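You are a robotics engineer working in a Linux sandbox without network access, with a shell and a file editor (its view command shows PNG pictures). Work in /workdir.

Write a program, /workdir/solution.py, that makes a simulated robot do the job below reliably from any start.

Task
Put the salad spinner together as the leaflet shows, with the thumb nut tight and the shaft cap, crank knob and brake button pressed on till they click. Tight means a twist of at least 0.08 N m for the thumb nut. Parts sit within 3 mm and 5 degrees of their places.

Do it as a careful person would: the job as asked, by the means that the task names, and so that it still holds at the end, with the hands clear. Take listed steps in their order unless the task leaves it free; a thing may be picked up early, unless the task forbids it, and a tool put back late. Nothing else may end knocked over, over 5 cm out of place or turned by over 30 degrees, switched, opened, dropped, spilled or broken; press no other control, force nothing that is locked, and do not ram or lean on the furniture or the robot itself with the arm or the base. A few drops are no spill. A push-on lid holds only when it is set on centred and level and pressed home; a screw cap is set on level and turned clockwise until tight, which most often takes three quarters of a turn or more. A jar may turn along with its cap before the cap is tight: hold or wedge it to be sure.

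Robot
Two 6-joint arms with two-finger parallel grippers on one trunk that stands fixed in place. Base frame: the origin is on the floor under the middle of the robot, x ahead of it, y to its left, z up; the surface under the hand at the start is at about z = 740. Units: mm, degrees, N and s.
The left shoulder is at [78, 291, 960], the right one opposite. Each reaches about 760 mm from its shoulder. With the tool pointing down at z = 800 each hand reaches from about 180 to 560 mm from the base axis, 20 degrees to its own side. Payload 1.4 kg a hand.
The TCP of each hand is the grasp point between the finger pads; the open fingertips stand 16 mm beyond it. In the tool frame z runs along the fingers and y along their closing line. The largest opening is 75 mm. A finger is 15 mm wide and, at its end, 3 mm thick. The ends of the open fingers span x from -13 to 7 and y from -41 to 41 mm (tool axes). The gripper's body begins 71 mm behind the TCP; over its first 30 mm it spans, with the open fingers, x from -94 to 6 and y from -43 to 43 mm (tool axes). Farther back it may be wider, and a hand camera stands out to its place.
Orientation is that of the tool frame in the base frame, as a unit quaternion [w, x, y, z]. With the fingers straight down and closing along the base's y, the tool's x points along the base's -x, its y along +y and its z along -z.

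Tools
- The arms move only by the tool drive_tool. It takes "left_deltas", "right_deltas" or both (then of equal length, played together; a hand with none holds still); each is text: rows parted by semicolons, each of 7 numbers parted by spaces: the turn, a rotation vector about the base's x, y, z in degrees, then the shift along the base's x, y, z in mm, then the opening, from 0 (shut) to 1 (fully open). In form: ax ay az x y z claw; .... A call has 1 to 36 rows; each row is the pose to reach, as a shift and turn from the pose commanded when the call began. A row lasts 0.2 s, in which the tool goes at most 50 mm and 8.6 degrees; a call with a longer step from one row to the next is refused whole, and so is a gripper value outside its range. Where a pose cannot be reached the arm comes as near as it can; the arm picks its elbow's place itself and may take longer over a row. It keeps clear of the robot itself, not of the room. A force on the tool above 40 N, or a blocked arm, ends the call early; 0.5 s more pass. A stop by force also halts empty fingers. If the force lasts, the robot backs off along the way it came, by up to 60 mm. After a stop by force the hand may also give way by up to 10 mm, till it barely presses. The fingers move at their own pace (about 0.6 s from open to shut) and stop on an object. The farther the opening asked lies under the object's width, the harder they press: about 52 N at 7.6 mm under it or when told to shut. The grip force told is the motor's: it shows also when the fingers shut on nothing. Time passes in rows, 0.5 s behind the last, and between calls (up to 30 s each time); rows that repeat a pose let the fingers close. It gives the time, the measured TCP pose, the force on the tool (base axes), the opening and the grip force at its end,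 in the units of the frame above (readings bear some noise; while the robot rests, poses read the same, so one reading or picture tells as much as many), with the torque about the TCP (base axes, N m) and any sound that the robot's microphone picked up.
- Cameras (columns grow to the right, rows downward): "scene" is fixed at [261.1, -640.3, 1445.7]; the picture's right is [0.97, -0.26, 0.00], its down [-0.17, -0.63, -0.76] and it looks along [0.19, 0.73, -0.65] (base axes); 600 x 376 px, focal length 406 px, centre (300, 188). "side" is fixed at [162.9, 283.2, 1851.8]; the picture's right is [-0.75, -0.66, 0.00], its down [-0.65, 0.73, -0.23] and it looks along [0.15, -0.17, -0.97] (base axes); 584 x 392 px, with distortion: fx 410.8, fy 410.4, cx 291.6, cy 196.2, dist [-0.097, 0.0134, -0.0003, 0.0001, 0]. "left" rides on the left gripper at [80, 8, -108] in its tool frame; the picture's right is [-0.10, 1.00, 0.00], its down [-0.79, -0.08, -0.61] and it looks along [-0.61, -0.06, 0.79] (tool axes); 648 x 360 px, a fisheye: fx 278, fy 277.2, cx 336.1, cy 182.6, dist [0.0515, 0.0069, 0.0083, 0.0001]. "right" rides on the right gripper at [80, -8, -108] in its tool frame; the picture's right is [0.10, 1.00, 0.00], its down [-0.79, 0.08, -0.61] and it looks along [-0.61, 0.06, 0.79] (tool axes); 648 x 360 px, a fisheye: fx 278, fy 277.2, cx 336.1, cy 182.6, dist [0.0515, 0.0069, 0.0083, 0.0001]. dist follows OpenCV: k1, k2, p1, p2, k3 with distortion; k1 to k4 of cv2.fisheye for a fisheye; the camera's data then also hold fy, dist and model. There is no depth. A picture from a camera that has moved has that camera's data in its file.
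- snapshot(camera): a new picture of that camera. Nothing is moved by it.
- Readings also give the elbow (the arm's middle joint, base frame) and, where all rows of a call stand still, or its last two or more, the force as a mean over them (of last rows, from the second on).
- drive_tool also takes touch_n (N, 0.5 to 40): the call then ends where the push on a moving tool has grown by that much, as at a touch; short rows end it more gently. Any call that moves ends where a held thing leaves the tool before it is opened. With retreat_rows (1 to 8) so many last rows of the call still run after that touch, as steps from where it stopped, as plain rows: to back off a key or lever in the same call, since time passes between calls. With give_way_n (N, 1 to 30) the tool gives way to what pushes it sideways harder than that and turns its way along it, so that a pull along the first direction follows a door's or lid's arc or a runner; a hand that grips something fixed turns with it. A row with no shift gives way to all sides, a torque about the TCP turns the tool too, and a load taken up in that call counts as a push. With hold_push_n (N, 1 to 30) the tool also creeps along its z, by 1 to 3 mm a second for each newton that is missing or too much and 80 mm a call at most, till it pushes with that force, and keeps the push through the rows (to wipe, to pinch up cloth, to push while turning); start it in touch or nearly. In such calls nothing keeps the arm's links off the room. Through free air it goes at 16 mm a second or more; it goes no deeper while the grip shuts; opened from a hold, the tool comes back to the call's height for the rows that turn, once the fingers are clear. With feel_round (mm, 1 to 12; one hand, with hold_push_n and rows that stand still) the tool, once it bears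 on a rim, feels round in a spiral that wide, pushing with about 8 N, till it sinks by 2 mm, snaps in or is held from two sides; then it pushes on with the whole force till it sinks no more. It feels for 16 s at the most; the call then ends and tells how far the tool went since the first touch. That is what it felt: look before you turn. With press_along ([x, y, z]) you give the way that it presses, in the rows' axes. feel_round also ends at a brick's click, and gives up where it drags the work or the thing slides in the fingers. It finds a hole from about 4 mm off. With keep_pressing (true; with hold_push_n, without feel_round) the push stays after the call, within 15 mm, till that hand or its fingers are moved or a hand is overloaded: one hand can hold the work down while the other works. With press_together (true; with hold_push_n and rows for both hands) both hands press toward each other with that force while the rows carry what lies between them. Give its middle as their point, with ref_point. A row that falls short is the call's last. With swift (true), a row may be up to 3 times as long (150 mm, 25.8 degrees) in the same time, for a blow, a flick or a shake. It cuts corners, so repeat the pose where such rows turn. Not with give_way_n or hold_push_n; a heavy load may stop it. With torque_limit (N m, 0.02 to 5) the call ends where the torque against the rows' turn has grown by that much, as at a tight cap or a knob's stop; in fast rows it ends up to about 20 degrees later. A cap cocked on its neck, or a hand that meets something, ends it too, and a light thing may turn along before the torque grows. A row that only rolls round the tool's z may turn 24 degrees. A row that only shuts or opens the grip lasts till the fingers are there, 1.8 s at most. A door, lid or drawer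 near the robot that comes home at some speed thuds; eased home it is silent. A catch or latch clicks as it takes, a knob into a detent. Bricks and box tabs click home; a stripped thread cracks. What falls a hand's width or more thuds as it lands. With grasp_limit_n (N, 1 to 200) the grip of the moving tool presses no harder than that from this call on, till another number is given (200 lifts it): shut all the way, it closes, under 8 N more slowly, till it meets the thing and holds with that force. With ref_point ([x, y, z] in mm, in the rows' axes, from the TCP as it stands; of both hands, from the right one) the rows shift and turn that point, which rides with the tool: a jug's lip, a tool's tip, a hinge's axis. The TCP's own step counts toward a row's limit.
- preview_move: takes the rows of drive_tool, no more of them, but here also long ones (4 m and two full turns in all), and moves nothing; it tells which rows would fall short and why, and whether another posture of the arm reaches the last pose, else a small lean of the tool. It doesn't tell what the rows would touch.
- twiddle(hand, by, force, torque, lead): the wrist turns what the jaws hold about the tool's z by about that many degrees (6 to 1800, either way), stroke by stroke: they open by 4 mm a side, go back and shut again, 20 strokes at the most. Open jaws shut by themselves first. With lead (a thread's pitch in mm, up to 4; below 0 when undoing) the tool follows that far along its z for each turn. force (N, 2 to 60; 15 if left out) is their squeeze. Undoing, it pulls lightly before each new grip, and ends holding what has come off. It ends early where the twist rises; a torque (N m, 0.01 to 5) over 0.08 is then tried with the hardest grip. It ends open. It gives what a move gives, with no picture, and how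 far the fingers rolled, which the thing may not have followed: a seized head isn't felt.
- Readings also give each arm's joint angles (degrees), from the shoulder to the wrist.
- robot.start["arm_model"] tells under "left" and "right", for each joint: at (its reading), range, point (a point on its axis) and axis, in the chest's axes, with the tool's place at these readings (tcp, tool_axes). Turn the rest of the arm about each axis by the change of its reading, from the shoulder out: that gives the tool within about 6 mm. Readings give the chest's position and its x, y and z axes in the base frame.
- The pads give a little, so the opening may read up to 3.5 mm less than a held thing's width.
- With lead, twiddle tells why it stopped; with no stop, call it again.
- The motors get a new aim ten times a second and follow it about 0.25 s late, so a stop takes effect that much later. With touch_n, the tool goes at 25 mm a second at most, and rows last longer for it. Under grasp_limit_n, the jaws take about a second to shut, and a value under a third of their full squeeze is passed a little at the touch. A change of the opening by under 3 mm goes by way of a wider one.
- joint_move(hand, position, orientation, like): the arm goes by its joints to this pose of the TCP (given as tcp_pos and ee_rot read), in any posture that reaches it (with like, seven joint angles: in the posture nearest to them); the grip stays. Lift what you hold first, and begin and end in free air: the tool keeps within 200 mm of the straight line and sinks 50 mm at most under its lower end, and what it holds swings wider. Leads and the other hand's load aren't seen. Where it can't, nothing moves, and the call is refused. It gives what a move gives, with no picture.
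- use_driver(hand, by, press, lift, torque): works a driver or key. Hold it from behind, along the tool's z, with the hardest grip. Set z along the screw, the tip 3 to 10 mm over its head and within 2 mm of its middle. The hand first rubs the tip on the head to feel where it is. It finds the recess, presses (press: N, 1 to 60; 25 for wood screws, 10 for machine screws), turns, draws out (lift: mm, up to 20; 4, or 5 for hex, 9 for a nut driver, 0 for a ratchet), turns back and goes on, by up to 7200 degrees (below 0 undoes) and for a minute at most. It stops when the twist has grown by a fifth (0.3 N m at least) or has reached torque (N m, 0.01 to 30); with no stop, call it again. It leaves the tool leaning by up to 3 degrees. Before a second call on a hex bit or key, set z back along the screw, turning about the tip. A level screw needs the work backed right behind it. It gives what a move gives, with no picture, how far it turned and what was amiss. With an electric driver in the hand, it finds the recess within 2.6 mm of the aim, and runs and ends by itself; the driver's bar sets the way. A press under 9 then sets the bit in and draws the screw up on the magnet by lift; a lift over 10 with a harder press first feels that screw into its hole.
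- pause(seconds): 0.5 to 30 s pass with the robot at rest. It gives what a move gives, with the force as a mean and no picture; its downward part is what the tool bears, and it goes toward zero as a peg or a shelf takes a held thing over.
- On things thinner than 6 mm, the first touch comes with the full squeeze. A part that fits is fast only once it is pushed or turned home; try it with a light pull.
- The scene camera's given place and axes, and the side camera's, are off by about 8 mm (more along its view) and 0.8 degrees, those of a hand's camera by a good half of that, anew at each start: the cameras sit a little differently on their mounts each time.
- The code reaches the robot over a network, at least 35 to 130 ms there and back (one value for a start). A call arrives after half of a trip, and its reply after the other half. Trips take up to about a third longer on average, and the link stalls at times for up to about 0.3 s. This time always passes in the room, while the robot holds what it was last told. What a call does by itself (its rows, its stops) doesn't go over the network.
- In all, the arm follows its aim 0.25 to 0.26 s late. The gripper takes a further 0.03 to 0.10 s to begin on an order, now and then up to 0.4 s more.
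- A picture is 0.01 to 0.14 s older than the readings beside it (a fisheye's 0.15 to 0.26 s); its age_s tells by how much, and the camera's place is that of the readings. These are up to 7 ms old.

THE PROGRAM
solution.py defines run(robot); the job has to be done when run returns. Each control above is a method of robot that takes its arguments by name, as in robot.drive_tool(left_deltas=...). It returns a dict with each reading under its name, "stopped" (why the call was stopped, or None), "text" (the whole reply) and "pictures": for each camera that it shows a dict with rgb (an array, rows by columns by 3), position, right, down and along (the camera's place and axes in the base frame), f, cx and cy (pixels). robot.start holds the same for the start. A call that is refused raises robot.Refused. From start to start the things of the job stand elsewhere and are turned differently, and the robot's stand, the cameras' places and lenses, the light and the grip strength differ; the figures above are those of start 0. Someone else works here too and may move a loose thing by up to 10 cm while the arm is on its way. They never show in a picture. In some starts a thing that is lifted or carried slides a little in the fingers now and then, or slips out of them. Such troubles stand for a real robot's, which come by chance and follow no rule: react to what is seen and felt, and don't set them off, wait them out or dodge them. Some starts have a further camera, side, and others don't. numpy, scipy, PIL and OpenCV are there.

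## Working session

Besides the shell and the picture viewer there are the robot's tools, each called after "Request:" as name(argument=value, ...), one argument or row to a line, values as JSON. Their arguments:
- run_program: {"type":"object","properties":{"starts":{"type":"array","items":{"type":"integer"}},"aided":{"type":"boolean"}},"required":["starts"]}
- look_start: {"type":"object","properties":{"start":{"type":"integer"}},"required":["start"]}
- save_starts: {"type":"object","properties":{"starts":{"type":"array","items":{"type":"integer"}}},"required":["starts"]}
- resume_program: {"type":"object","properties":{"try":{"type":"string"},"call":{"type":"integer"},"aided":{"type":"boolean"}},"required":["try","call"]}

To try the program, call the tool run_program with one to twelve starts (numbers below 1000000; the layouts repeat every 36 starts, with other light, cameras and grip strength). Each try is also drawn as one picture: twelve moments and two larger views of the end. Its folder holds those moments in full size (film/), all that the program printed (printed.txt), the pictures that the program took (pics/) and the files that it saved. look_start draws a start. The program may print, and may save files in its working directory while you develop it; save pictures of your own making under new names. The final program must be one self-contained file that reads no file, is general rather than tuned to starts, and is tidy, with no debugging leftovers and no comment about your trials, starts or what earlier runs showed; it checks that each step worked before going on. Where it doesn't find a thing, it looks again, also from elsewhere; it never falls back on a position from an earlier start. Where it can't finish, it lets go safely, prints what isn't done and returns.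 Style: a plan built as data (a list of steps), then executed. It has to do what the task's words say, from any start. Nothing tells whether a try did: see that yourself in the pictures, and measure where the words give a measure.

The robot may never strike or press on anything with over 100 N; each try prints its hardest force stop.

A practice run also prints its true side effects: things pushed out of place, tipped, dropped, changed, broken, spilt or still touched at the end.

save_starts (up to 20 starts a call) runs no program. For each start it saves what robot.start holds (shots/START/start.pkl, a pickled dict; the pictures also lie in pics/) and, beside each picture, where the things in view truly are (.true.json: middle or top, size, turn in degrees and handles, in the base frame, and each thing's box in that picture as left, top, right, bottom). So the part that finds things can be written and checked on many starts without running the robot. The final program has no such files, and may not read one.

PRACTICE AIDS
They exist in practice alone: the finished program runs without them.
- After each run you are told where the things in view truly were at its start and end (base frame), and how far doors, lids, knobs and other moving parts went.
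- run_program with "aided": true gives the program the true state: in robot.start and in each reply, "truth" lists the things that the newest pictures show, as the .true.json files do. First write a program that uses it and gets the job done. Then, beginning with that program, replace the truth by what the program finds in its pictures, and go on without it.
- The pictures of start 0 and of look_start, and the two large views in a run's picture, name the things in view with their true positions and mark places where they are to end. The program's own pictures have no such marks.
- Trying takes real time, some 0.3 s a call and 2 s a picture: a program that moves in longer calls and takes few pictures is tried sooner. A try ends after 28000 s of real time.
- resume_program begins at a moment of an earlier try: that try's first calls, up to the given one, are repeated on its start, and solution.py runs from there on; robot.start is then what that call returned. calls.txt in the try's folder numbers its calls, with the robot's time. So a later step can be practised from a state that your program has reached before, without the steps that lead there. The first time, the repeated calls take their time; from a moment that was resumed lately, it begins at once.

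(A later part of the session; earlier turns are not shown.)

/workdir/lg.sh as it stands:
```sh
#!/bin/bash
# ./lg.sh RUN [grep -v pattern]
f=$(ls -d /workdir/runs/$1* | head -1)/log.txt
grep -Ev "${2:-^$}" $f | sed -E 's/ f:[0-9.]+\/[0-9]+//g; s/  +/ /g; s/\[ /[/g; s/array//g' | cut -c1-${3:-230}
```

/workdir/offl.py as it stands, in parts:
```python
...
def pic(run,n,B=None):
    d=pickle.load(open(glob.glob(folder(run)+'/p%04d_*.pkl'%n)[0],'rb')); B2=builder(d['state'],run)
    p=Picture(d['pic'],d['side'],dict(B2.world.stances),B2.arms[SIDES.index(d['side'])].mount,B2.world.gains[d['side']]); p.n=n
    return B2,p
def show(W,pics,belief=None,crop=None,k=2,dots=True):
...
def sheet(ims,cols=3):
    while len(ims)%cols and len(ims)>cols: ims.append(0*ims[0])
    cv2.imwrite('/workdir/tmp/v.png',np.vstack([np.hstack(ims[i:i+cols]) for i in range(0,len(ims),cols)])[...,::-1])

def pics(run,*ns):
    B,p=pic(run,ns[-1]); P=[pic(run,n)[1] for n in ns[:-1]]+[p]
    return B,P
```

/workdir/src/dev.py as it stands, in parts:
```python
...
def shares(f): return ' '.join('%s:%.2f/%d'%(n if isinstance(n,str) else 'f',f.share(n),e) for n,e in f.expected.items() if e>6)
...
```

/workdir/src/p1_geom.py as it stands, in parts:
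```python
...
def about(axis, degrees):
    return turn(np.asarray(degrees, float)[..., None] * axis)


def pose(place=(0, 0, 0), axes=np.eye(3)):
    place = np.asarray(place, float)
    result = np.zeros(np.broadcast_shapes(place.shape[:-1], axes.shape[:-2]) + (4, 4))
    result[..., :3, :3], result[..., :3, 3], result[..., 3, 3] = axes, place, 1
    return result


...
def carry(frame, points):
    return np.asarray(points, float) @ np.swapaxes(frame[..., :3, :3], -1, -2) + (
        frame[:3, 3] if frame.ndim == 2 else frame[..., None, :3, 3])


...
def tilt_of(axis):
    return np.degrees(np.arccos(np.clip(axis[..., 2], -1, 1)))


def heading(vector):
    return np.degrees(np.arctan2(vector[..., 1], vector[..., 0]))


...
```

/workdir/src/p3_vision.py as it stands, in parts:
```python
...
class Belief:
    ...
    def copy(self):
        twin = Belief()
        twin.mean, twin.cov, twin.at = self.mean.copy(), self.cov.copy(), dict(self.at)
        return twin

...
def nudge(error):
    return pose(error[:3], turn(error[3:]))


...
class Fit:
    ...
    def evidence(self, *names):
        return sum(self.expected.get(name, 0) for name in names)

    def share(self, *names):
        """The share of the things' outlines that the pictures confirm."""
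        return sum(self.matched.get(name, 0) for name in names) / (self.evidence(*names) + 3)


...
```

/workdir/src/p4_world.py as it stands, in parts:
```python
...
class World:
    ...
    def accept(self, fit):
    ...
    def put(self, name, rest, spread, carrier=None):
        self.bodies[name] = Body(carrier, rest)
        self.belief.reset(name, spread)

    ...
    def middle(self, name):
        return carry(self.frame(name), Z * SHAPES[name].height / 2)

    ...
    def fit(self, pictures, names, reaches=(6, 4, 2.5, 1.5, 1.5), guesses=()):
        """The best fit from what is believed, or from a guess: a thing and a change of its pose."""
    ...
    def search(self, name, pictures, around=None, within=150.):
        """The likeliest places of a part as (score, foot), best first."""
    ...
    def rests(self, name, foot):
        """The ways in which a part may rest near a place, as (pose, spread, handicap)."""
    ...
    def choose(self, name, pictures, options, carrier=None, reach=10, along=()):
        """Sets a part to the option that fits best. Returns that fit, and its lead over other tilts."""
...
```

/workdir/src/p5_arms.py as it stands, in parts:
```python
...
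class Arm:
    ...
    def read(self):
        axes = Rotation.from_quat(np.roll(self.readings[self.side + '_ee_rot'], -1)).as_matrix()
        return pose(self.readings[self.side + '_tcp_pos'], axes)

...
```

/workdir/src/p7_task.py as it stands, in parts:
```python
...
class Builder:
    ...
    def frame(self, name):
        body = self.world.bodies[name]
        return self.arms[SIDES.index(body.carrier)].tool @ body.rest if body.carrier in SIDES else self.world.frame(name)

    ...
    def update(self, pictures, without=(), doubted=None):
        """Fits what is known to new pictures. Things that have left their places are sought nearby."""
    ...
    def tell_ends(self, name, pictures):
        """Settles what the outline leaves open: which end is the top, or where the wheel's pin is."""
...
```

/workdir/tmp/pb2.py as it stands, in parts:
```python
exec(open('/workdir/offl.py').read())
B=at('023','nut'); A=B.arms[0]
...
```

Request:
run_program(
  starts=[28,3,4],
  aided=true,
)

```text
start 28: the program ran to its end; ended at 139 s after 62 calls; force stops 0; side effects: sp brake is still touched; picture: runs/028_start28/film.png
truly, at the start (base frame, mm): spinner basket middle [607.0, 217.0, 790.0], turned -90.0 degrees; drive disc middle [426.0, 421.0, 771.0], turned -163.0 degrees; spinner lid middle [589.0, -339.0, 773.0], turned -10.0 degrees; small gear middle [439.0, 77.0, 758.0], turned 83.0 degrees; crank wheel middle [518.0, -124.0, 764.0], turned -91.0 degrees; shaft cap middle [357.0, -127.0, 748.0], turned -55.0 degrees; thumb nut middle [365.0, -190.0, 752.0], turned 79.0 degrees; crank knob middle [421.0, -388.0, 768.0], turned 100.0 degrees; brake button middle [343.0, 64.0, 747.0], turned 64.0 degrees; green napkin middle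 [500.0, 683.0, 760.0], its own corners [[521.0, 668.0, 740.0], [483.0, 562.0, 741.0], [546.0, 643.0, 751.0], [482.0, 826.0, 741.0]], 18% lying open; spinner board middle [547.0, 12.0, 759.0], turned -90.0 degrees; spinner bowl middle [592.0, 12.0, 799.0], turned -90.0 degrees
truly, at the end (base frame, mm): spinner basket middle [607.0, 217.0, 790.0], turned -90.0 degrees; drive disc middle [426.0, 421.0, 771.0], turned -163.0 degrees; spinner lid middle [589.0, -339.0, 773.0], turned -10.0 degrees; small gear middle [439.0, 77.0, 758.0], turned 83.0 degrees; crank wheel middle [518.0, -124.0, 764.0], turned -91.0 degrees; shaft cap middle [357.0, -127.0, 748.0], turned -55.0 degrees; thumb nut middle [365.0, -190.0, 752.0], turned 79.0 degrees; crank knob middle [421.0, -388.0, 768.0], turned 100.0 degrees; brake button middle [412.0, -52.0, 804.0], turned 43.0 degrees; spinner board middle [547.0, 12.0, 759.0], turned -90.0 degrees; spinner bowl middle [592.0, 12.0, 799.0], turned -90.0 degrees; green napkin middle [500.0, 683.0, 760.0], its own corners [[521.0, 668.0, 740.0], [483.0, 562.0, 741.0], [546.0, 643.0, 751.0], [482.0, 826.0, 741.0]], 18% lying open
calls 62 pics 19 real 219s

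start 3: the program ran to its end; ended at 255 s after 121 calls; force stops 0; side effects: none; picture: runs/028_start3/film.png
truly, at the start (base frame, mm): spinner basket middle [507.0, 217.0, 790.0], turned -90.0 degrees; drive disc middle [427.0, 424.0, 773.0], turned -33.0 degrees; spinner lid middle [487.0, -223.0, 773.0], turned -90.0 degrees; small gear middle [269.0, 115.0, 755.0], turned 100.0 degrees; crank wheel middle [278.0, -255.0, 763.0], turned 160.0 degrees; shaft cap middle [347.0, 275.0, 760.0], turned -62.0 degrees; thumb nut middle [344.0, -50.0, 760.0], turned -24.0 degrees; crank knob middle [292.0, -183.0, 768.0], turned -104.0 degrees; brake button middle [306.0, -130.0, 759.0], turned 36.0 degrees; green napkin middle [400.0, 683.0, 760.0], its own corners [[421.0, 668.0, 740.0], [383.0, 562.0, 741.0], [446.0, 643.0, 751.0], [382.0, 827.0, 741.0]], 18% lying open; spinner bowl middle [492.0, 12.0, 799.0], turned -90.0 degrees; spinner board middle [447.0, 12.0, 759.0], turned -90.0 degrees
truly, at the end (base frame, mm): spinner basket middle [507.0, 217.0, 790.0], turned -90.0 degrees; drive disc middle [427.0, 424.0, 773.0], turned -33.0 degrees; spinner lid middle [487.0, -223.0, 773.0], turned -90.0 degrees; small gear middle [319.0, 61.0, 766.0], turned 62.0 degrees; crank wheel middle [337.0, -360.0, 764.0], turned 136.0 degrees; shaft cap middle [347.0, 275.0, 760.0], turned -62.0 degrees; thumb nut middle [344.0, -50.0, 760.0], turned -24.0 degrees; crank knob middle [292.0, -183.0, 768.0], turned -104.0 degrees; brake button middle [306.0, -130.0, 759.0], turned 36.0 degrees; spinner board middle [447.0, 12.0, 759.0], turned -90.0 degrees; spinner bowl middle [492.0, 12.0, 799.0], turned -90.0 degrees; green napkin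 middle [400.0, 683.0, 760.0], its own corners [[421.0, 668.0, 740.0], [383.0, 562.0, 741.0], [446.0, 643.0, 751.0], [382.0, 827.0, 741.0]], 18% lying open
wheel: the left arm did not get through
gear: the gear was not found
gear: the right arm did not get through
Traceback (most recent call last):
  File "solution.py", line 2123, in run
    try: (EXPERIMENT or final_run)(P)
         ~~~~~~~~~~~~~~~~~~~~~~~~~^^^
  File "solution.py", line 2140, in odd
    try: B.carry_out(s)
         ~~~~~~~~~~~^^^
  File "solution.py", line 2043, in g
    r=f(self,*a,**k)
  File "solution.py", line 1980, in carry_out
    self.take(step.part, move)
    ~~~~~~~~~^^^^^^^^^^^^^^^^^
  File "solution.py", line 2043, in g
    r=f(self,*a,**k)
  File "solution.py", line 1728, in take
    arm.glide(target, -lift)
    ~~~~~~~~~^^^^^^^^^^^^^^^
  File "solution.py", line 1122, in glide
    self.follow(path)
    ~~~~~~~~~~~^^^^^^
  File "solution.py", line 1113, in follow
    raise Trouble(f'the {self.side} arm did not get through')
          ~~~~~~~^^^^^^^^^^^^^^^^^^^^^^^^^^^^^^^^^^^^^^^^^^^^
  File "solution.py", line 2105, in trouble
    if D.troubles>MAXT: raise RuntimeError('too many troubles')
                        ^^^^^^^^^^^^^^^^^^^^^^^^^^^^^^^^^^^^^^^
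RuntimeError: too many troubles
calls 121 pics 31 real 362s

start 4: the program ran to its end; ended at 214 s after 99 calls; force stops 0; side effects: none; picture: runs/028_start4/film.png
truly, at the start (base frame, mm): spinner basket middle [507.0, 217.0, 790.0], turned -90.0 degrees; drive disc middle [445.0, 397.0, 773.0], turned 0.0 degrees; spinner lid middle [407.0, -422.0, 773.0], turned -176.0 degrees; small gear middle [275.0, 228.0, 754.0], turned -122.0 degrees; crank wheel middle [292.0, -40.0, 764.0], turned 114.0 degrees; shaft cap middle [398.0, 237.0, 760.0], turned 107.0 degrees; thumb nut middle [296.0, -209.0, 760.0], turned 81.0 degrees; crank knob middle [349.0, -147.0, 768.0], turned -4.0 degrees; brake button middle [391.0, 156.0, 759.0], turned 140.0 degrees; spinner bowl middle [492.0, 12.0, 799.0], turned -90.0 degrees; spinner board middle [447.0, 12.0, 759.0], turned -90.0 degrees; green napkin middle [400.0, 683.0, 760.0], its own corners [[421.0, 668.0, 740.0], [383.0, 562.0, 741.0], [446.0, 643.0, 751.0], [382.0, 827.0, 741.0]], 18% lying open
truly, at the end (base frame, mm): spinner basket middle [507.0, 217.0, 790.0], turned -90.0 degrees; drive disc middle [445.0, 397.0, 773.0], turned 0.0 degrees; spinner lid middle [467.0, -271.0, 773.0], turned -71.0 degrees; small gear middle [275.0, 228.0, 754.0], turned -122.0 degrees; crank wheel middle [292.0, -40.0, 764.0], turned 114.0 degrees; shaft cap middle [398.0, 237.0, 760.0], turned 107.0 degrees; thumb nut middle [296.0, -209.0, 760.0], turned 81.0 degrees; crank knob middle [349.0, -147.0, 768.0], turned -4.0 degrees; brake button middle [391.0, 156.0, 759.0], turned 140.0 degrees; spinner board middle [447.0, 12.0, 759.0], turned -90.0 degrees; spinner bowl middle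 [492.0, 12.0, 799.0], turned -90.0 degrees; green napkin middle [400.0, 683.0, 760.0], its own corners [[421.0, 668.0, 740.0], [383.0, 562.0, 741.0], [446.0, 643.0, 751.0], [382.0, 827.0, 741.0]], 18% lying open
lid: the lid does not lie as it seemed
lid: the bowl is not where it was
gear: the right arm did not get through
Traceback (most recent call last):
  File "solution.py", line 2123, in run
    try: (EXPERIMENT or final_run)(P)
         ~~~~~~~~~~~~~~~~~~~~~~~~~^^^
  File "solution.py", line 2140, in odd
    try: B.carry_out(s)
         ~~~~~~~~~~~^^^
  File "solution.py", line 2043, in g
    r=f(self,*a,**k)
  File "solution.py", line 1980, in carry_out
    self.take(step.part, move)
    ~~~~~~~~~^^^^^^^^^^^^^^^^^
  File "solution.py", line 2043, in g
    r=f(self,*a,**k)
  File "solution.py", line 1717, in take
    self.travel(arm, shifted(planned @ move.grasp, Z * lift), site.width + GRIP_ROOM)
    ~~~~~~~~~~~^^^^^^^^^^^^^^^^^^^^^^^^^^^^^^^^^^^^^^^^^^^^^^^^^^^^^^^^^^^^^^^^^^^^^^
  File "solution.py", line 1529, in travel
    arm.follow(path)
    ~~~~~~~~~~^^^^^^
  File "solution.py", line 1113, in follow
    raise Trouble(f'the {self.side} arm did not get through')
          ~~~~~~~^^^^^^^^^^^^^^^^^^^^^^^^^^^^^^^^^^^^^^^^^^^^
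  File "solution.py", line 2105, in trouble
    if D.troubles>MAXT: raise RuntimeError('too many troubles')
                        ^^^^^^^^^^^^^^^^^^^^^^^^^^^^^^^^^^^^^^^
RuntimeError: too many troubles
calls 99 pics 25 real 313s
```

```bash
cd /workdir; for s in 28 3 4; do echo "#### $s"; ./lg.sh 028_start$s 'settled|update|search .* 12 ' 220 | sed -n '/odd parts/,$p' | head -50; done
```

```text
#### 28
[24 106s] odd parts ['button']
[24 106s] == checkpoint button call 24
[28 123s] choose button 0.82 lead 0.31
[28 123s] turned over button
[28 123s] located button E[340.1 69.6 749.8] y0 t179.9 T[343, 64, 747] y64 t180
[28 124s] move button left relay cost 87.31 site (0, 0, 7.5) pick [57. 68. 67. 72. 116. -39.] pitch 38 goal [409. -43. 767.] [45. 39. 115. -22. 89. 3.] pitch 47 tilt 96 yaw 47
[38 149s] fingers 0 24.60 tool [339.8 60. 760.2]
[39 151s] took button E[341.9 68.9 784.2] y0 t179.5 T[344, 62, 781] y64 t179 w 24.60
[49 181s] choose button 0.72 lead 0.32
[49 181s] located button E[408. -45.4 767.9] y142 t89.2 T[412, -53, 765] y45 t90
[49 181s] move button right last cost 5.26 site (0, 0, 7.5) pick [56. 59. 83. 48. 131. -78.] pitch 42 goal [551. 18. 867.] [32. 40. 82. 9. 85. -7.] pitch 46 tilt 1 yaw 37
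[60 214s] fingers 0 24.90 tool [402.2 -37.9 775.9]
[61 216s] took button E[409. -46.1 808. ] y149 t89.1 T[412, -52, 804] y43 t90 w 24.90
[62 218s] choose button 0.45 lead 0.45
[62 218s] in hand button E[409.6 -46.6 804.9] y-48 t95.5 T[412, -52, 804] y43 t90 miss [-136.8 -69.3 -61. ] | bowl E[590.3 17.5 798.5] y-0 t0.8 T[592, 12, 799] y-90 t0
[62 219s] ODD DONE button E[409.6 -46.6 804.9] y-48 t95.5 T[412, -52, 804] y43 t90
[62 219s] END pics 19 cpu 18.85
#### 3
[23 105s] odd parts ['wheel', 'gear']
[23 105s] == checkpoint wheel call 23
[28 126s] choose wheel 0.49 lead 0.44
[28 126s] located wheel E[282.2 -258. 764. ] y160 t19.9 T[278, -255, 763] y160 t21
[28 126s] move wheel left last cost 5.83 site (0, 0, 18) pick [75. 68. 50. 33. 117. 13.] pitch 40 goal [457. 9. 867.] [36. 38. 74. 46. 88. -4.] pitch 24 tilt 0 yaw 172
[34 140s] reply ["left hand out of reach, approached as far as the arm can: row 12 (row 12: the arm would meet the robot's body; short by 8.0 mm and 0.0 degrees)"]
[34 140s] TROUBLE the left arm did not get through
[34 140s] move wheel right last cost 7.85 site (0, 0, 18) pick [9. 18. 135. 27. 91. 12.] pitch 1 goal [457. 9. 867.] [27. 53. 52. 73. 71. 94.] pitch 20 tilt 0 yaw 97
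[47 171s] fingers 0 16.80 tool [280.7 -257.8 780.8]
[48 174s] took wheel E[284. -257.8 798. ] y160 t20.3 T[275, -255, 795] y159 t19 w 16.80
[49 176s] choose wheel 0.45 lead 0.12
[49 176s] in hand wheel E[282.4 -256.6 793.5] y158 t25.3 T[275, -255, 795] y159 t19 miss [-169.2 -266. -84.6] | bowl E[496.3 9.4 799.5] y-0 t0.3 T[492, 12, 799] y-90 t0
[49 176s] ODD DONE wheel E[282.4 -256.6 793.5] y158 t25.3 T[275, -255, 795] y159 t19
[54 188s] == checkpoint gear call 54
[65 221s] choose gear 0.64 lead 0.23
[65 221s] turned over gear
[65 221s] located gear E[273.7 112.5 755.4] y-80 t90.3 T[269, 115, 755] y100 t90
[65 221s] move gear left relay cost 81.87 site (0, 0, 7.5) pick [38. 24. 130. 22. 95. 44.] pitch 8 goal [329. 48. 768.] [42. 35. 107. 32. 91. 11.] pitch 8 tilt 90 yaw -117
[71 239s] fingers 0 28.10 tool [270.4 113.9 765.2]
[72 242s] took gear E[275. 113.8 797.4] y-77 t91.1 T[270, 117, 796] y100 t91 w 28.10
[98 307s] TROUBLE the gear was not found
[104 319s] choose gear 0.52 lead 0.15
[104 319s] turned over gear
[104 319s] located gear E[324. 57.1 766.3] y64 t88.0 T[319, 61, 766] y62 t90
[104 319s] move gear right last cost 7.33 site (0, 0, 7.5) pick [74. 60. 79. 48. 133. -70.] pitch 41 goal [497. 8. 852.] [36. 32. 100. 1. 90. -1.] pitch 47 tilt 1 yaw 22
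[114 350s] reply ["right hand out of reach, approached as far as the arm can: row 2 (row 2: the arm would meet the robot's body; short by 10.0 mm and 0.0 degrees)"]
[114 350s] TROUBLE the right arm did not get through
[114 350s] move gear right last cost 11.32 site (0, 0, 7.5) pick [75. 60. 79. 48. 133. -70.] pitch 42 goal [497. 8. 852.] [36. 32. 100. 1. 90. -1.] pitch 47 tilt 1 yaw 22
[121 362s] reply ["right hand out of reach, approached as far as the arm can: row 2 (row 2: the arm would meet the robot's body; short by 7.0 mm and 0.0 degrees)"]
[121 362s] TROUBLE the right arm did not get through
Traceback (most recent call last):
 File "solution.py", line 2123, in run
 try: (EXPERIMENT or final_run)(P)
 ~~~~~~~~~~~~~~~~~~~~~~~~~^^^
 File "solution.py", line 2140, in odd
 try: B.carry_out(s)
 ~~~~~~~~~~~^^^
 File "solution.py", line 2043, in g
 r=f(self,*a,**k)
 File "solution.py", line 1980, in carry_out
 self.take(step.part, move)
 ~~~~~~~~~^^^^^^^^^^^^^^^^^
 File "solution.py", line 2043, in g
 r=f(self,*a,**k)
 File "solution.py", line 1728, in take
 arm.glide(target, -lift)
 ~~~~~~~~~^^^^^^^^^^^^^^^
 File "solution.py", line 1122, in glide
 self.follow(path)
 ~~~~~~~~~~~^^^^^^
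#### 4
[24 105s] odd parts ['lid', 'gear']
[24 105s] == checkpoint lid call 24
[24 106s] move lid right last cost 3.39 site (46.3, 0.0, 20) pick [-24. 22. 127. 16. 85. -4.] pitch 16 goal [492. 6. 852.] [35. 46. 61. 57. 93. 18.] pitch 16 tilt 1 yaw -143
[27 122s] TROUBLE the lid does not lie as it seemed
[33 133s] search bowl 1 [(0.05, ([508., -106., 752.])), (0.01, ([592., -49., 752.]))]
[33 134s] choose lid 0.84 lead 0.79
[33 134s] located lid E[405.5 -425.8 773.9] y-176 t7.3 T[407, -422, 773] y-176 t7
[33 134s] move lid right last cost 5.75 site (46.3, 0.0, 20) pick [-19. 19. 132. 12. 108. 55.] pitch 24 goal [492. 7. 852.] [37. 37. 79. 41. 111. 45.] pitch 30 tilt 1 yaw -113
[41 152s] fingers 0 7.40 tool [357.8 -426.6 781.8]
[42 156s] took lid E[401.5 -425.7 820.7] y-177 t7.5 T[402, -420, 819] y-176 t8 w 7.40
[43 157s] TROUBLE the bowl is not where it was
[59 204s] choose bowl 0.68 lead 0.68
[59 204s] located bowl E[491.6 7.2 798.8] y0 t0.7 T[492, 12, 799] y-90 t0
[68 230s] choose lid 0.87 lead 0.87
[68 230s] located lid E[469. -230.4 772.2] y-95 t0.3 T[470, -225, 773] y-94 t0
[68 230s] move lid right last cost 5.01 site (-45.9, 0.0, 20) pick [19. 33. 114. 5. 102. 25.] pitch 31 goal [492. 7. 851.] [43. 52. 53. 49. 107. 36.] pitch 30 tilt 1 yaw -83
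[75 249s] fingers 0 15.50 tool [469.2 -184.5 781. ]
[76 251s] took lid E[468.1 -231. 812.5] y-95 t0.9 T[467, -225, 813] y-94 t1 w 15.50
[77 253s] in hand lid E[468.1 -230.4 812.4] y-94 t1.2 T[467, -225, 813] y-94 t1 miss [-24.8 -237.8 -60.2] | bowl E[491.8 7.3 798.8] y0 t0.7 T[492, 12, 799] y-90 t0
[77 253s] ODD DONE lid E[468.1 -230.4 812.4] y-94 t1.2 T[467, -225, 813] y-94 t1
[82 263s] == checkpoint gear call 82
[92 292s] choose gear 0.81 lead 0.35
[92 292s] located gear E[274. 224.6 756.6] y173 t47.3 T[275, 228, 754] y-122 t48
[92 292s] move gear right last cost 5.16 site (0, 0, 7.5) pick [77. 71. 45. 52. 106. -82.] pitch 19 goal [492. 7. 851.] [35. 42. 74. 33. 88. 3.] pitch 30 tilt 1 yaw 52
[97 311s] reply ["right hand out of reach, approached as far as the arm can: row 11 (row 11: the arm would meet the robot's body; short by 14.0 mm and 0.0 degrees)"]
[97 311s] TROUBLE the right arm did not get through
[97 311s] move gear right last cost 9.16 site (0, 0, 7.5) pick [77. 71. 45. 52. 106. -82.] pitch 19 goal [492. 7. 851.] [35. 42. 74. 33. 88. 3.] pitch 30 tilt 1 yaw 52
[99 313s] reply ["right hand out of reach, approached as far as the arm can: row 1 (row 1: the arm would meet the robot's body; short by 15.0 mm and 0.0 degrees)"]
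[99 313s] TROUBLE the right arm did not get through
Traceback (most recent call last):
 File "solution.py", line 2123, in run
 try: (EXPERIMENT or final_run)(P)
 ~~~~~~~~~~~~~~~~~~~~~~~~~^^^
 File "solution.py", line 2140, in odd
 try: B.carry_out(s)
 ~~~~~~~~~~~^^^
 File "solution.py", line 2043, in g
 r=f(self,*a,**k)
 File "solution.py", line 1980, in carry_out
 self.take(step.part, move)
 ~~~~~~~~~^^^^^^^^^^^^^^^^^
 File "solution.py", line 2043, in g
 r=f(self,*a,**k)
 File "solution.py", line 1717, in take
 self.travel(arm, shifted(planned @ move.grasp, Z * lift), site.width + GRIP_ROOM)
 ~~~~~~~~~~~^^^^^^^^^^^^^^^^^^^^^^^^^^^^^^^^^^^^^^^^^^^^^^^^^^^^^^^^^^^^^^^^^^^^^^
 File "solution.py", line 1529, in travel
 arm.follow(path)
 ~~~~~~~~~~^^^^^^
 File "solution.py", line 1113, in follow
```

```bash
cd /workdir
./lg.sh 028_start3 'settled' 200 | sed -n '/^\[72/,/^\[104/p'; ./lg.sh 028_start4 'settled' 200 | sed -n '1,/^\[59/p' | grep -v "search .* 12 "
```

```text
[72 242s] took gear E[275. 113.8 797.4] y-77 t91.1 T[270, 117, 796] y100 t91 w 28.10
[78 256s] update ['l'] lid:0.41/55 basket:0.70/70 bowl:0.78/47 board:0.77/43
[81 263s] update ['l'] lid:0.66/179 disc:0.85/74 basket:0.70/46 bowl:0.68/93 board:0.75/32
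[84 270s] update ['l'] lid:0.49/26 basket:0.59/53 bowl:0.83/50 board:0.65/22
[87 277s] update ['l'] lid:0.74/119 disc:0.76/43 basket:0.88/38 bowl:0.66/66 board:0.74/41
[90 286s] update ['l'] lid:0.74/116 basket:0.48/22 bowl:0.73/98 board:0.66/21
[92 292s] update ['l'] lid:0.63/36 basket:0.76/92 bowl:0.74/54 board:0.65/53
[95 299s] update ['l'] lid:0.70/114 basket:0.47/22 bowl:0.75/97 board:0.68/19
[98 307s] update ['l'] lid:0.70/36 basket:0.77/90 bowl:0.74/54 board:0.71/53
[98 307s] TROUBLE the gear was not found
[101 311s] update ['l'] lid:0.45/27 basket:0.66/75 bowl:0.85/45 board:0.71/44
[104 318s] update ['l'] lid:0.69/17 disc:0.86/21 basket:0.71/53 bowl:0.74/110 board:0.79/39
[24 94s] calibrated board:0.83/564 lid:0.65/999 disc:0.86/554 basket:0.73/1002 bowl:0.86/1311
[24 100s] choose wheel 0.74 lead 0.74
[24 101s] choose gear 0.43 lead 0.43
[24 102s] choose cap 0.87 lead 0.87
[24 103s] choose nut 0.86 lead 0.86
[24 104s] choose knob 0.83 lead 0.83
[24 105s] choose button 0.89 lead 0.89
[24 105s] lid E[405.5 -424.7 770.6] y-179 t2.7 T[407, -422, 773] y-176 t7
[24 105s] disc E[444.8 392.8 774.6] y-0 t1.3 T[445, 397, 773] y0 t0
[24 105s] basket E[506.7 212.4 789.1] y0 t0.5 T[507, 217, 790] y-90 t0
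[24 105s] bowl E[491.3 6.5 799.4] y0 t0.5 T[492, 12, 799] y-90 t0
[24 105s] board E[446. 7.4 765. ] y-0 t0.0 T[447, 12, 759] y-90 t0
[24 105s] wheel E[290.3 -45.2 764.7] y3 t0.4 T[292, -40, 764] y114 t0
[24 105s] gear E[273.9 224.1 757.2] y2 t0.1 T[275, 228, 754] y-122 t49
[24 105s] cap E[396.7 233. 760. ] y0 t0.3 T[398, 237, 760] y107 t0
[24 105s] nut E[294. -214.4 760.6] y-0 t0.2 T[296, -209, 760] y81 t0
[24 105s] knob E[347.2 -152.5 767.8] y0 t0.2 T[349, -147, 768] y-4 t0
[24 105s] button E[389.8 151.8 759.7] y-0 t0.4 T[391, 156, 759] y140 t0
[24 105s] odd parts ['lid', 'gear']
[24 105s] == checkpoint lid call 24
[24 106s] move lid right last cost 3.39 site (46.3, 0.0, 20) pick [-24. 22. 127. 16. 85. -4.] pitch 16 goal [492. 6. 852.] [35. 46. 61. 57. 93. 18.] pitch 16 tilt 1 yaw -143
[27 122s] update ['r'] lid:0.30/133 bowl:0.68/27
[27 122s] TROUBLE the lid does not lie as it seemed
[30 127s] update ['r'] bowl:0.55/16
[33 133s] search bowl 1 [(0.05, ([508., -106., 752.])), (0.01, ([592., -49., 752.]))]
[33 133s] update ['r'] board:0.78/33
[33 134s] choose lid 0.84 lead 0.79
[33 134s] located lid E[405.5 -425.8 773.9] y-176 t7.3 T[407, -422, 773] y-176 t7
[33 134s] move lid right last cost 5.75 site (46.3, 0.0, 20) pick [-19. 19. 132. 12. 108. 55.] pitch 24 goal [492. 7. 852.] [37. 37. 79. 41. 111. 45.] pitch 30 tilt 1 yaw -113
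[37 144s] update ['r'] lid:0.66/156 board:0.38/6
[41 152s] fingers 0 7.40 tool [357.8 -426.6 781.8]
[42 156s] took lid E[401.5 -425.7 820.7] y-177 t7.5 T[402, -420, 819] y-176 t8 w 7.40
[43 157s] update ['r'] 
[43 157s] TROUBLE the bowl is not where it was
[51 184s] update ['r'] disc:0.80/72 basket:0.67/102 board:0.66/30
[59 204s] update ['l'] board:0.80/37
```

```bash
cd /workdir && cat > tmp/c1.py <<'EOF'
exec(open('/workdir/offl.py').read())
B,P=pics('028_start3',78,81); W=B.world
W.belief=W.fit(P,['board','lid','basket','bowl','disc']).belief
foot=W.search('gear',P,W.middle('gear'),40)[0][1]; print(foot, W.middle('gear'), heading(W.frame('gear')[:3,2]))
ims=[]
for rest,spread,h in W.rests('gear',foot):
    W.put('gear',rest,spread); f=W.fit(P,['gear'],[10,8,6,4,2.5,2,1.5,1.5]); T=rest@nudge(f.belief['gear'])
    print(heading(rest[:3,2]).round(),tilt_of(rest[:3,2]).round(),'->',carry(T,6*Z),heading(T[:3,2]).round(),tilt_of(T[:3,2]).round(),round(f.share('gear'),2),f.evidence('gear'))
f,l=W.choose('gear',P,W.rests('gear',foot))
ims=show(W,P,f.belief,crop=foot+14*Z,k=5)
B,P=pics('028_start3',25,28); W=B.world
f,l=W.choose('wheel',P,W.rests('wheel',W.search('wheel',P,W.middle('wheel'),40)[0][1])); print(f.share('wheel'))
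ims+=show(W,P,f.belief,crop=W.middle('wheel'),k=4)
B,p=pic('028_start3',49); ims+=show(B.world,[p],crop=carry(B.frame('wheel'),10*Z),k=3)
B,p=pic('028_start28',62); ims+=show(B.world,[p],crop=carry(B.frame('button'),10*Z),k=5)
sheet(ims)
EOF
ls runs/028_start3/p00{2,3}* | tr '\n' ' '; python3 tmp/c1.py
```

```text
runs/028_start3/p0021_right.pkl runs/028_start3/p0023_right.pkl runs/028_start3/p0025_right.pkl runs/028_start3/p0028_right.pkl [329.6  59.3 752. ] [321.6  51.3 767.2] 151.21489738068396
0.0 0.0 -> [331.8  55.5 758.5] -103.0 0.0 0.26 99.80000000000003
0.0 0.0 -> [331.3  55.8 758.4] 80.0 0.0 0.21 99.80000000000004
0.0 0.0 -> [331.3  56.1 758.3] -105.0 0.0 0.22 100.80000000000003
0.0 90.0 -> [324.   57.9 767.5] -28.0 88.0 0.67 107.80000000000001
30.0 90.0 -> [329.   59.2 766.6] 26.0 89.0 0.29 107.40000000000002
60.0 90.0 -> [330.7  60.1 763.8] 55.0 90.0 0.31 125.00000000000001
90.0 90.0 -> [328.4  59.7 765.2] 106.0 88.0 0.32 110.80000000000003
120.0 90.0 -> [325.   58.  765.9] 144.0 93.0 0.54 114.0
150.0 90.0 -> [324.4  57.9 766.7] 147.0 91.0 0.45 108.70000000000002
0.48274822966132136ls: cannot access 'runs/028_start3/p003*': No such file or directory
```

View /workdir/tmp/v.png

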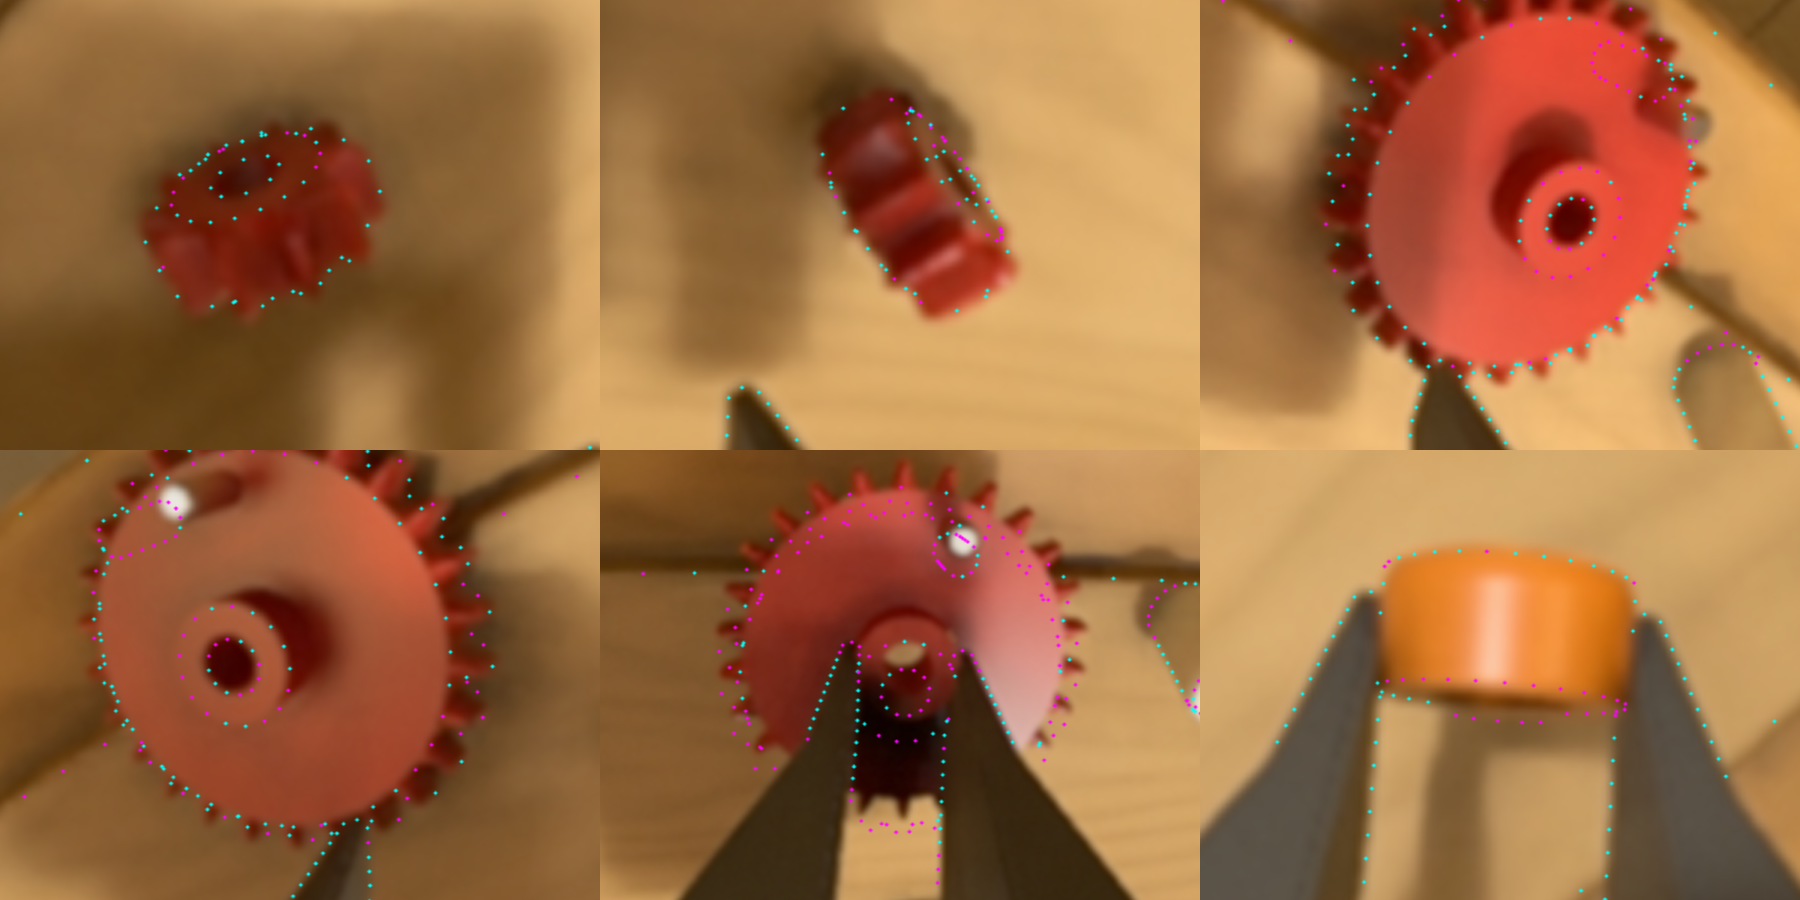

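```bash
cd /workdir && cat > tmp/c1.py <<'EOF'
exec(open('/workdir/offl.py').read())
B,P=pics('028_start3',25,28); W=B.world
B.update(P)
foot=W.search('wheel',P,W.middle('wheel'),40)[0][1]
b0=W.belief.copy()
for rest,spread,h in W.rests('wheel',foot):
    W.put('wheel',rest,spread); f=W.fit(P,['wheel'],[10,8,6,4,2.5,2,1.5,1.5]); T=rest@nudge(f.belief['wheel'])
    print(heading(rest[:3,2]).round(),tilt_of(rest[:3,2]).round(),heading(rest[:3,0]).round(),'->',carry(T,12*Z),heading(T[:3,2]).round(),tilt_of(T[:3,2]).round(1),heading(T[:3,0]).round(1),round(f.share('wheel'),2),f.evidence('wheel'))
f,l=W.choose('wheel',P,W.rests('wheel',foot)); W.accept(f); B.tell_ends('wheel',P); T0=W.frame('wheel')
print('phases')
best=None
for ph in np.arange(-7,7,2):
    rest=T0@pose(axes=about(Z,ph)); W.put('wheel',rest,[3,3,3,3,3,2]); f=W.fit(P,['wheel'],[2.5,2,1.5,1.5,1.5]); T=rest@nudge(f.belief['wheel'])
    print(ph,carry(T,12*Z),heading(T[:3,2]).round(),tilt_of(T[:3,2]).round(1),heading(T[:3,0]).round(1),round(f.share('wheel'),2),f.evidence('wheel'))
    if best is None or f.share('wheel')>best[0]: best=(f.share('wheel'),rest,f)
W.bodies['wheel'].rest=best[1]
ims=show(W,P,best[2].belief,crop=W.middle('wheel'),k=4)
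for n in (25,28):
  for tag,s in (('x',None),):
    pass
sheet(ims)
EOF
python3 tmp/c1.py
```

```text
0.0 0.0 0.0 -> [ 287.5 -257.5  764.5] 114.0 0.1 0.6 0.21 239.90000000000003
0.0 0.0 5.0 -> [ 287.  -258.1  764.4] 171.0 0.1 4.8 0.23 238.30000000000004
0.0 0.0 9.0 -> [ 286.7 -257.4  764.5] 125.0 0.2 9.2 0.22 243.90000000000003
0.0 0.0 0.0 -> [ 287.  -260.1  751.9] -98.0 0.1 -0.9 0.17 329.3
0.0 0.0 5.0 -> [ 288.  -259.6  751.9] 108.0 0.0 3.7 0.15 331.3
0.0 0.0 9.0 -> [ 286.8 -260.   752.2] -144.0 0.1 8.6 0.19 326.3
180.0 12.0 180.0 -> [ 284.1 -257.   763.4] 178.0 16.3 178.5 0.34 251.30000000000004
180.0 12.0 -175.0 -> [ 283.2 -257.5  763.5] 175.0 19.5 -173.4 0.34 250.90000000000003
180.0 12.0 -171.0 -> [ 283.2 -257.6  764. ] 179.0 17.6 -170.4 0.37 248.60000000000005
phases
-7 [ 282.  -258.1  764.2] 180.0 19.9 153.0 0.47 246.00000000000003
-5 [ 282.  -258.   764.1] 179.0 20.3 158.6 0.61 245.30000000000004
-3 [ 281.9 -258.1  764.1] 179.0 20.4 159.4 0.76 245.30000000000004
-1 [ 281.9 -258.1  764.1] 179.0 20.4 159.6 0.77 244.60000000000002
1 [ 282.  -258.1  764.1] 179.0 20.5 159.8 0.77 245.60000000000002
3 [ 282.  -258.1  764.1] 179.0 20.5 159.9 0.75 246.60000000000002
5 [ 282.1 -258.1  764.1] 179.0 20.0 164.1 0.48 247.00000000000003
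```

```bash
cd /workdir && cat > tmp/c1.py <<'EOF'
exec(open('/workdir/offl.py').read())
ims=[]
for n in (27,33):
    B,p=pic('028_start4',n); W=B.world
    f=W.fit([p],list(W.bodies)); print(shares(f))
    ims+=show(W,[p],None,k=1.5)
sheet(ims,2)
EOF
python3 tmp/c1.py; cat tmp/probe.py | head -40
```

```text
lid:0.25/134 bowl:0.62/25
lid:0.43/166 bowl:0.22/15 board:0.71/33 nut:0.81/47
def probe(robot):
    B=Builder(robot); rng=np.random.default_rng(0); out=[]
    def rows(a,tools):
        o=a.read; r=np.c_[turn_of(tools[:,:3,:3]@o[:3,:3].T),tools[:,:3,3]-o[:3,3],np.ones(len(tools))]
        return ';'.join(' '.join('%.2f'%v for v in x) for x in r)
    def test(a,lo,hi,count,tag):
        k=0
        while k<count:
            p=rng.uniform(lo,hi); T=pose(p,tool_axes(a.outward(p)+rng.uniform(-90,90),rng.uniform(-15,48))); q=a.chain.joints(T)
            if a.chain.margin(q)<3: continue
            k+=1
            try: t=robot.preview_move(**{a.side+'_deltas':rows(a,T[None])})['text']
            except robot.Refused as e: t='REF '+str(e)
            out.append((tag,a.side,q,T,B.other(a).joints,t))
    l,r=B.arms
    B.park(r); test(l,(150,-150,770),(360,560,1000),330,'body')
    B.travel(r,stand('right',480,-60,880,20,20),alone=False); test(l,(300,-40,850),(600,320,1020),170,'arm')
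    B.travel(r,stand('right',430,-100,880,80,10),alone=False); test(l,(300,-40,850),(600,320,1020),130,'arm')
    pickle.dump(out,open('probe.pkl','wb')); print(out[0][-1])
EXPERIMENT=probe
```

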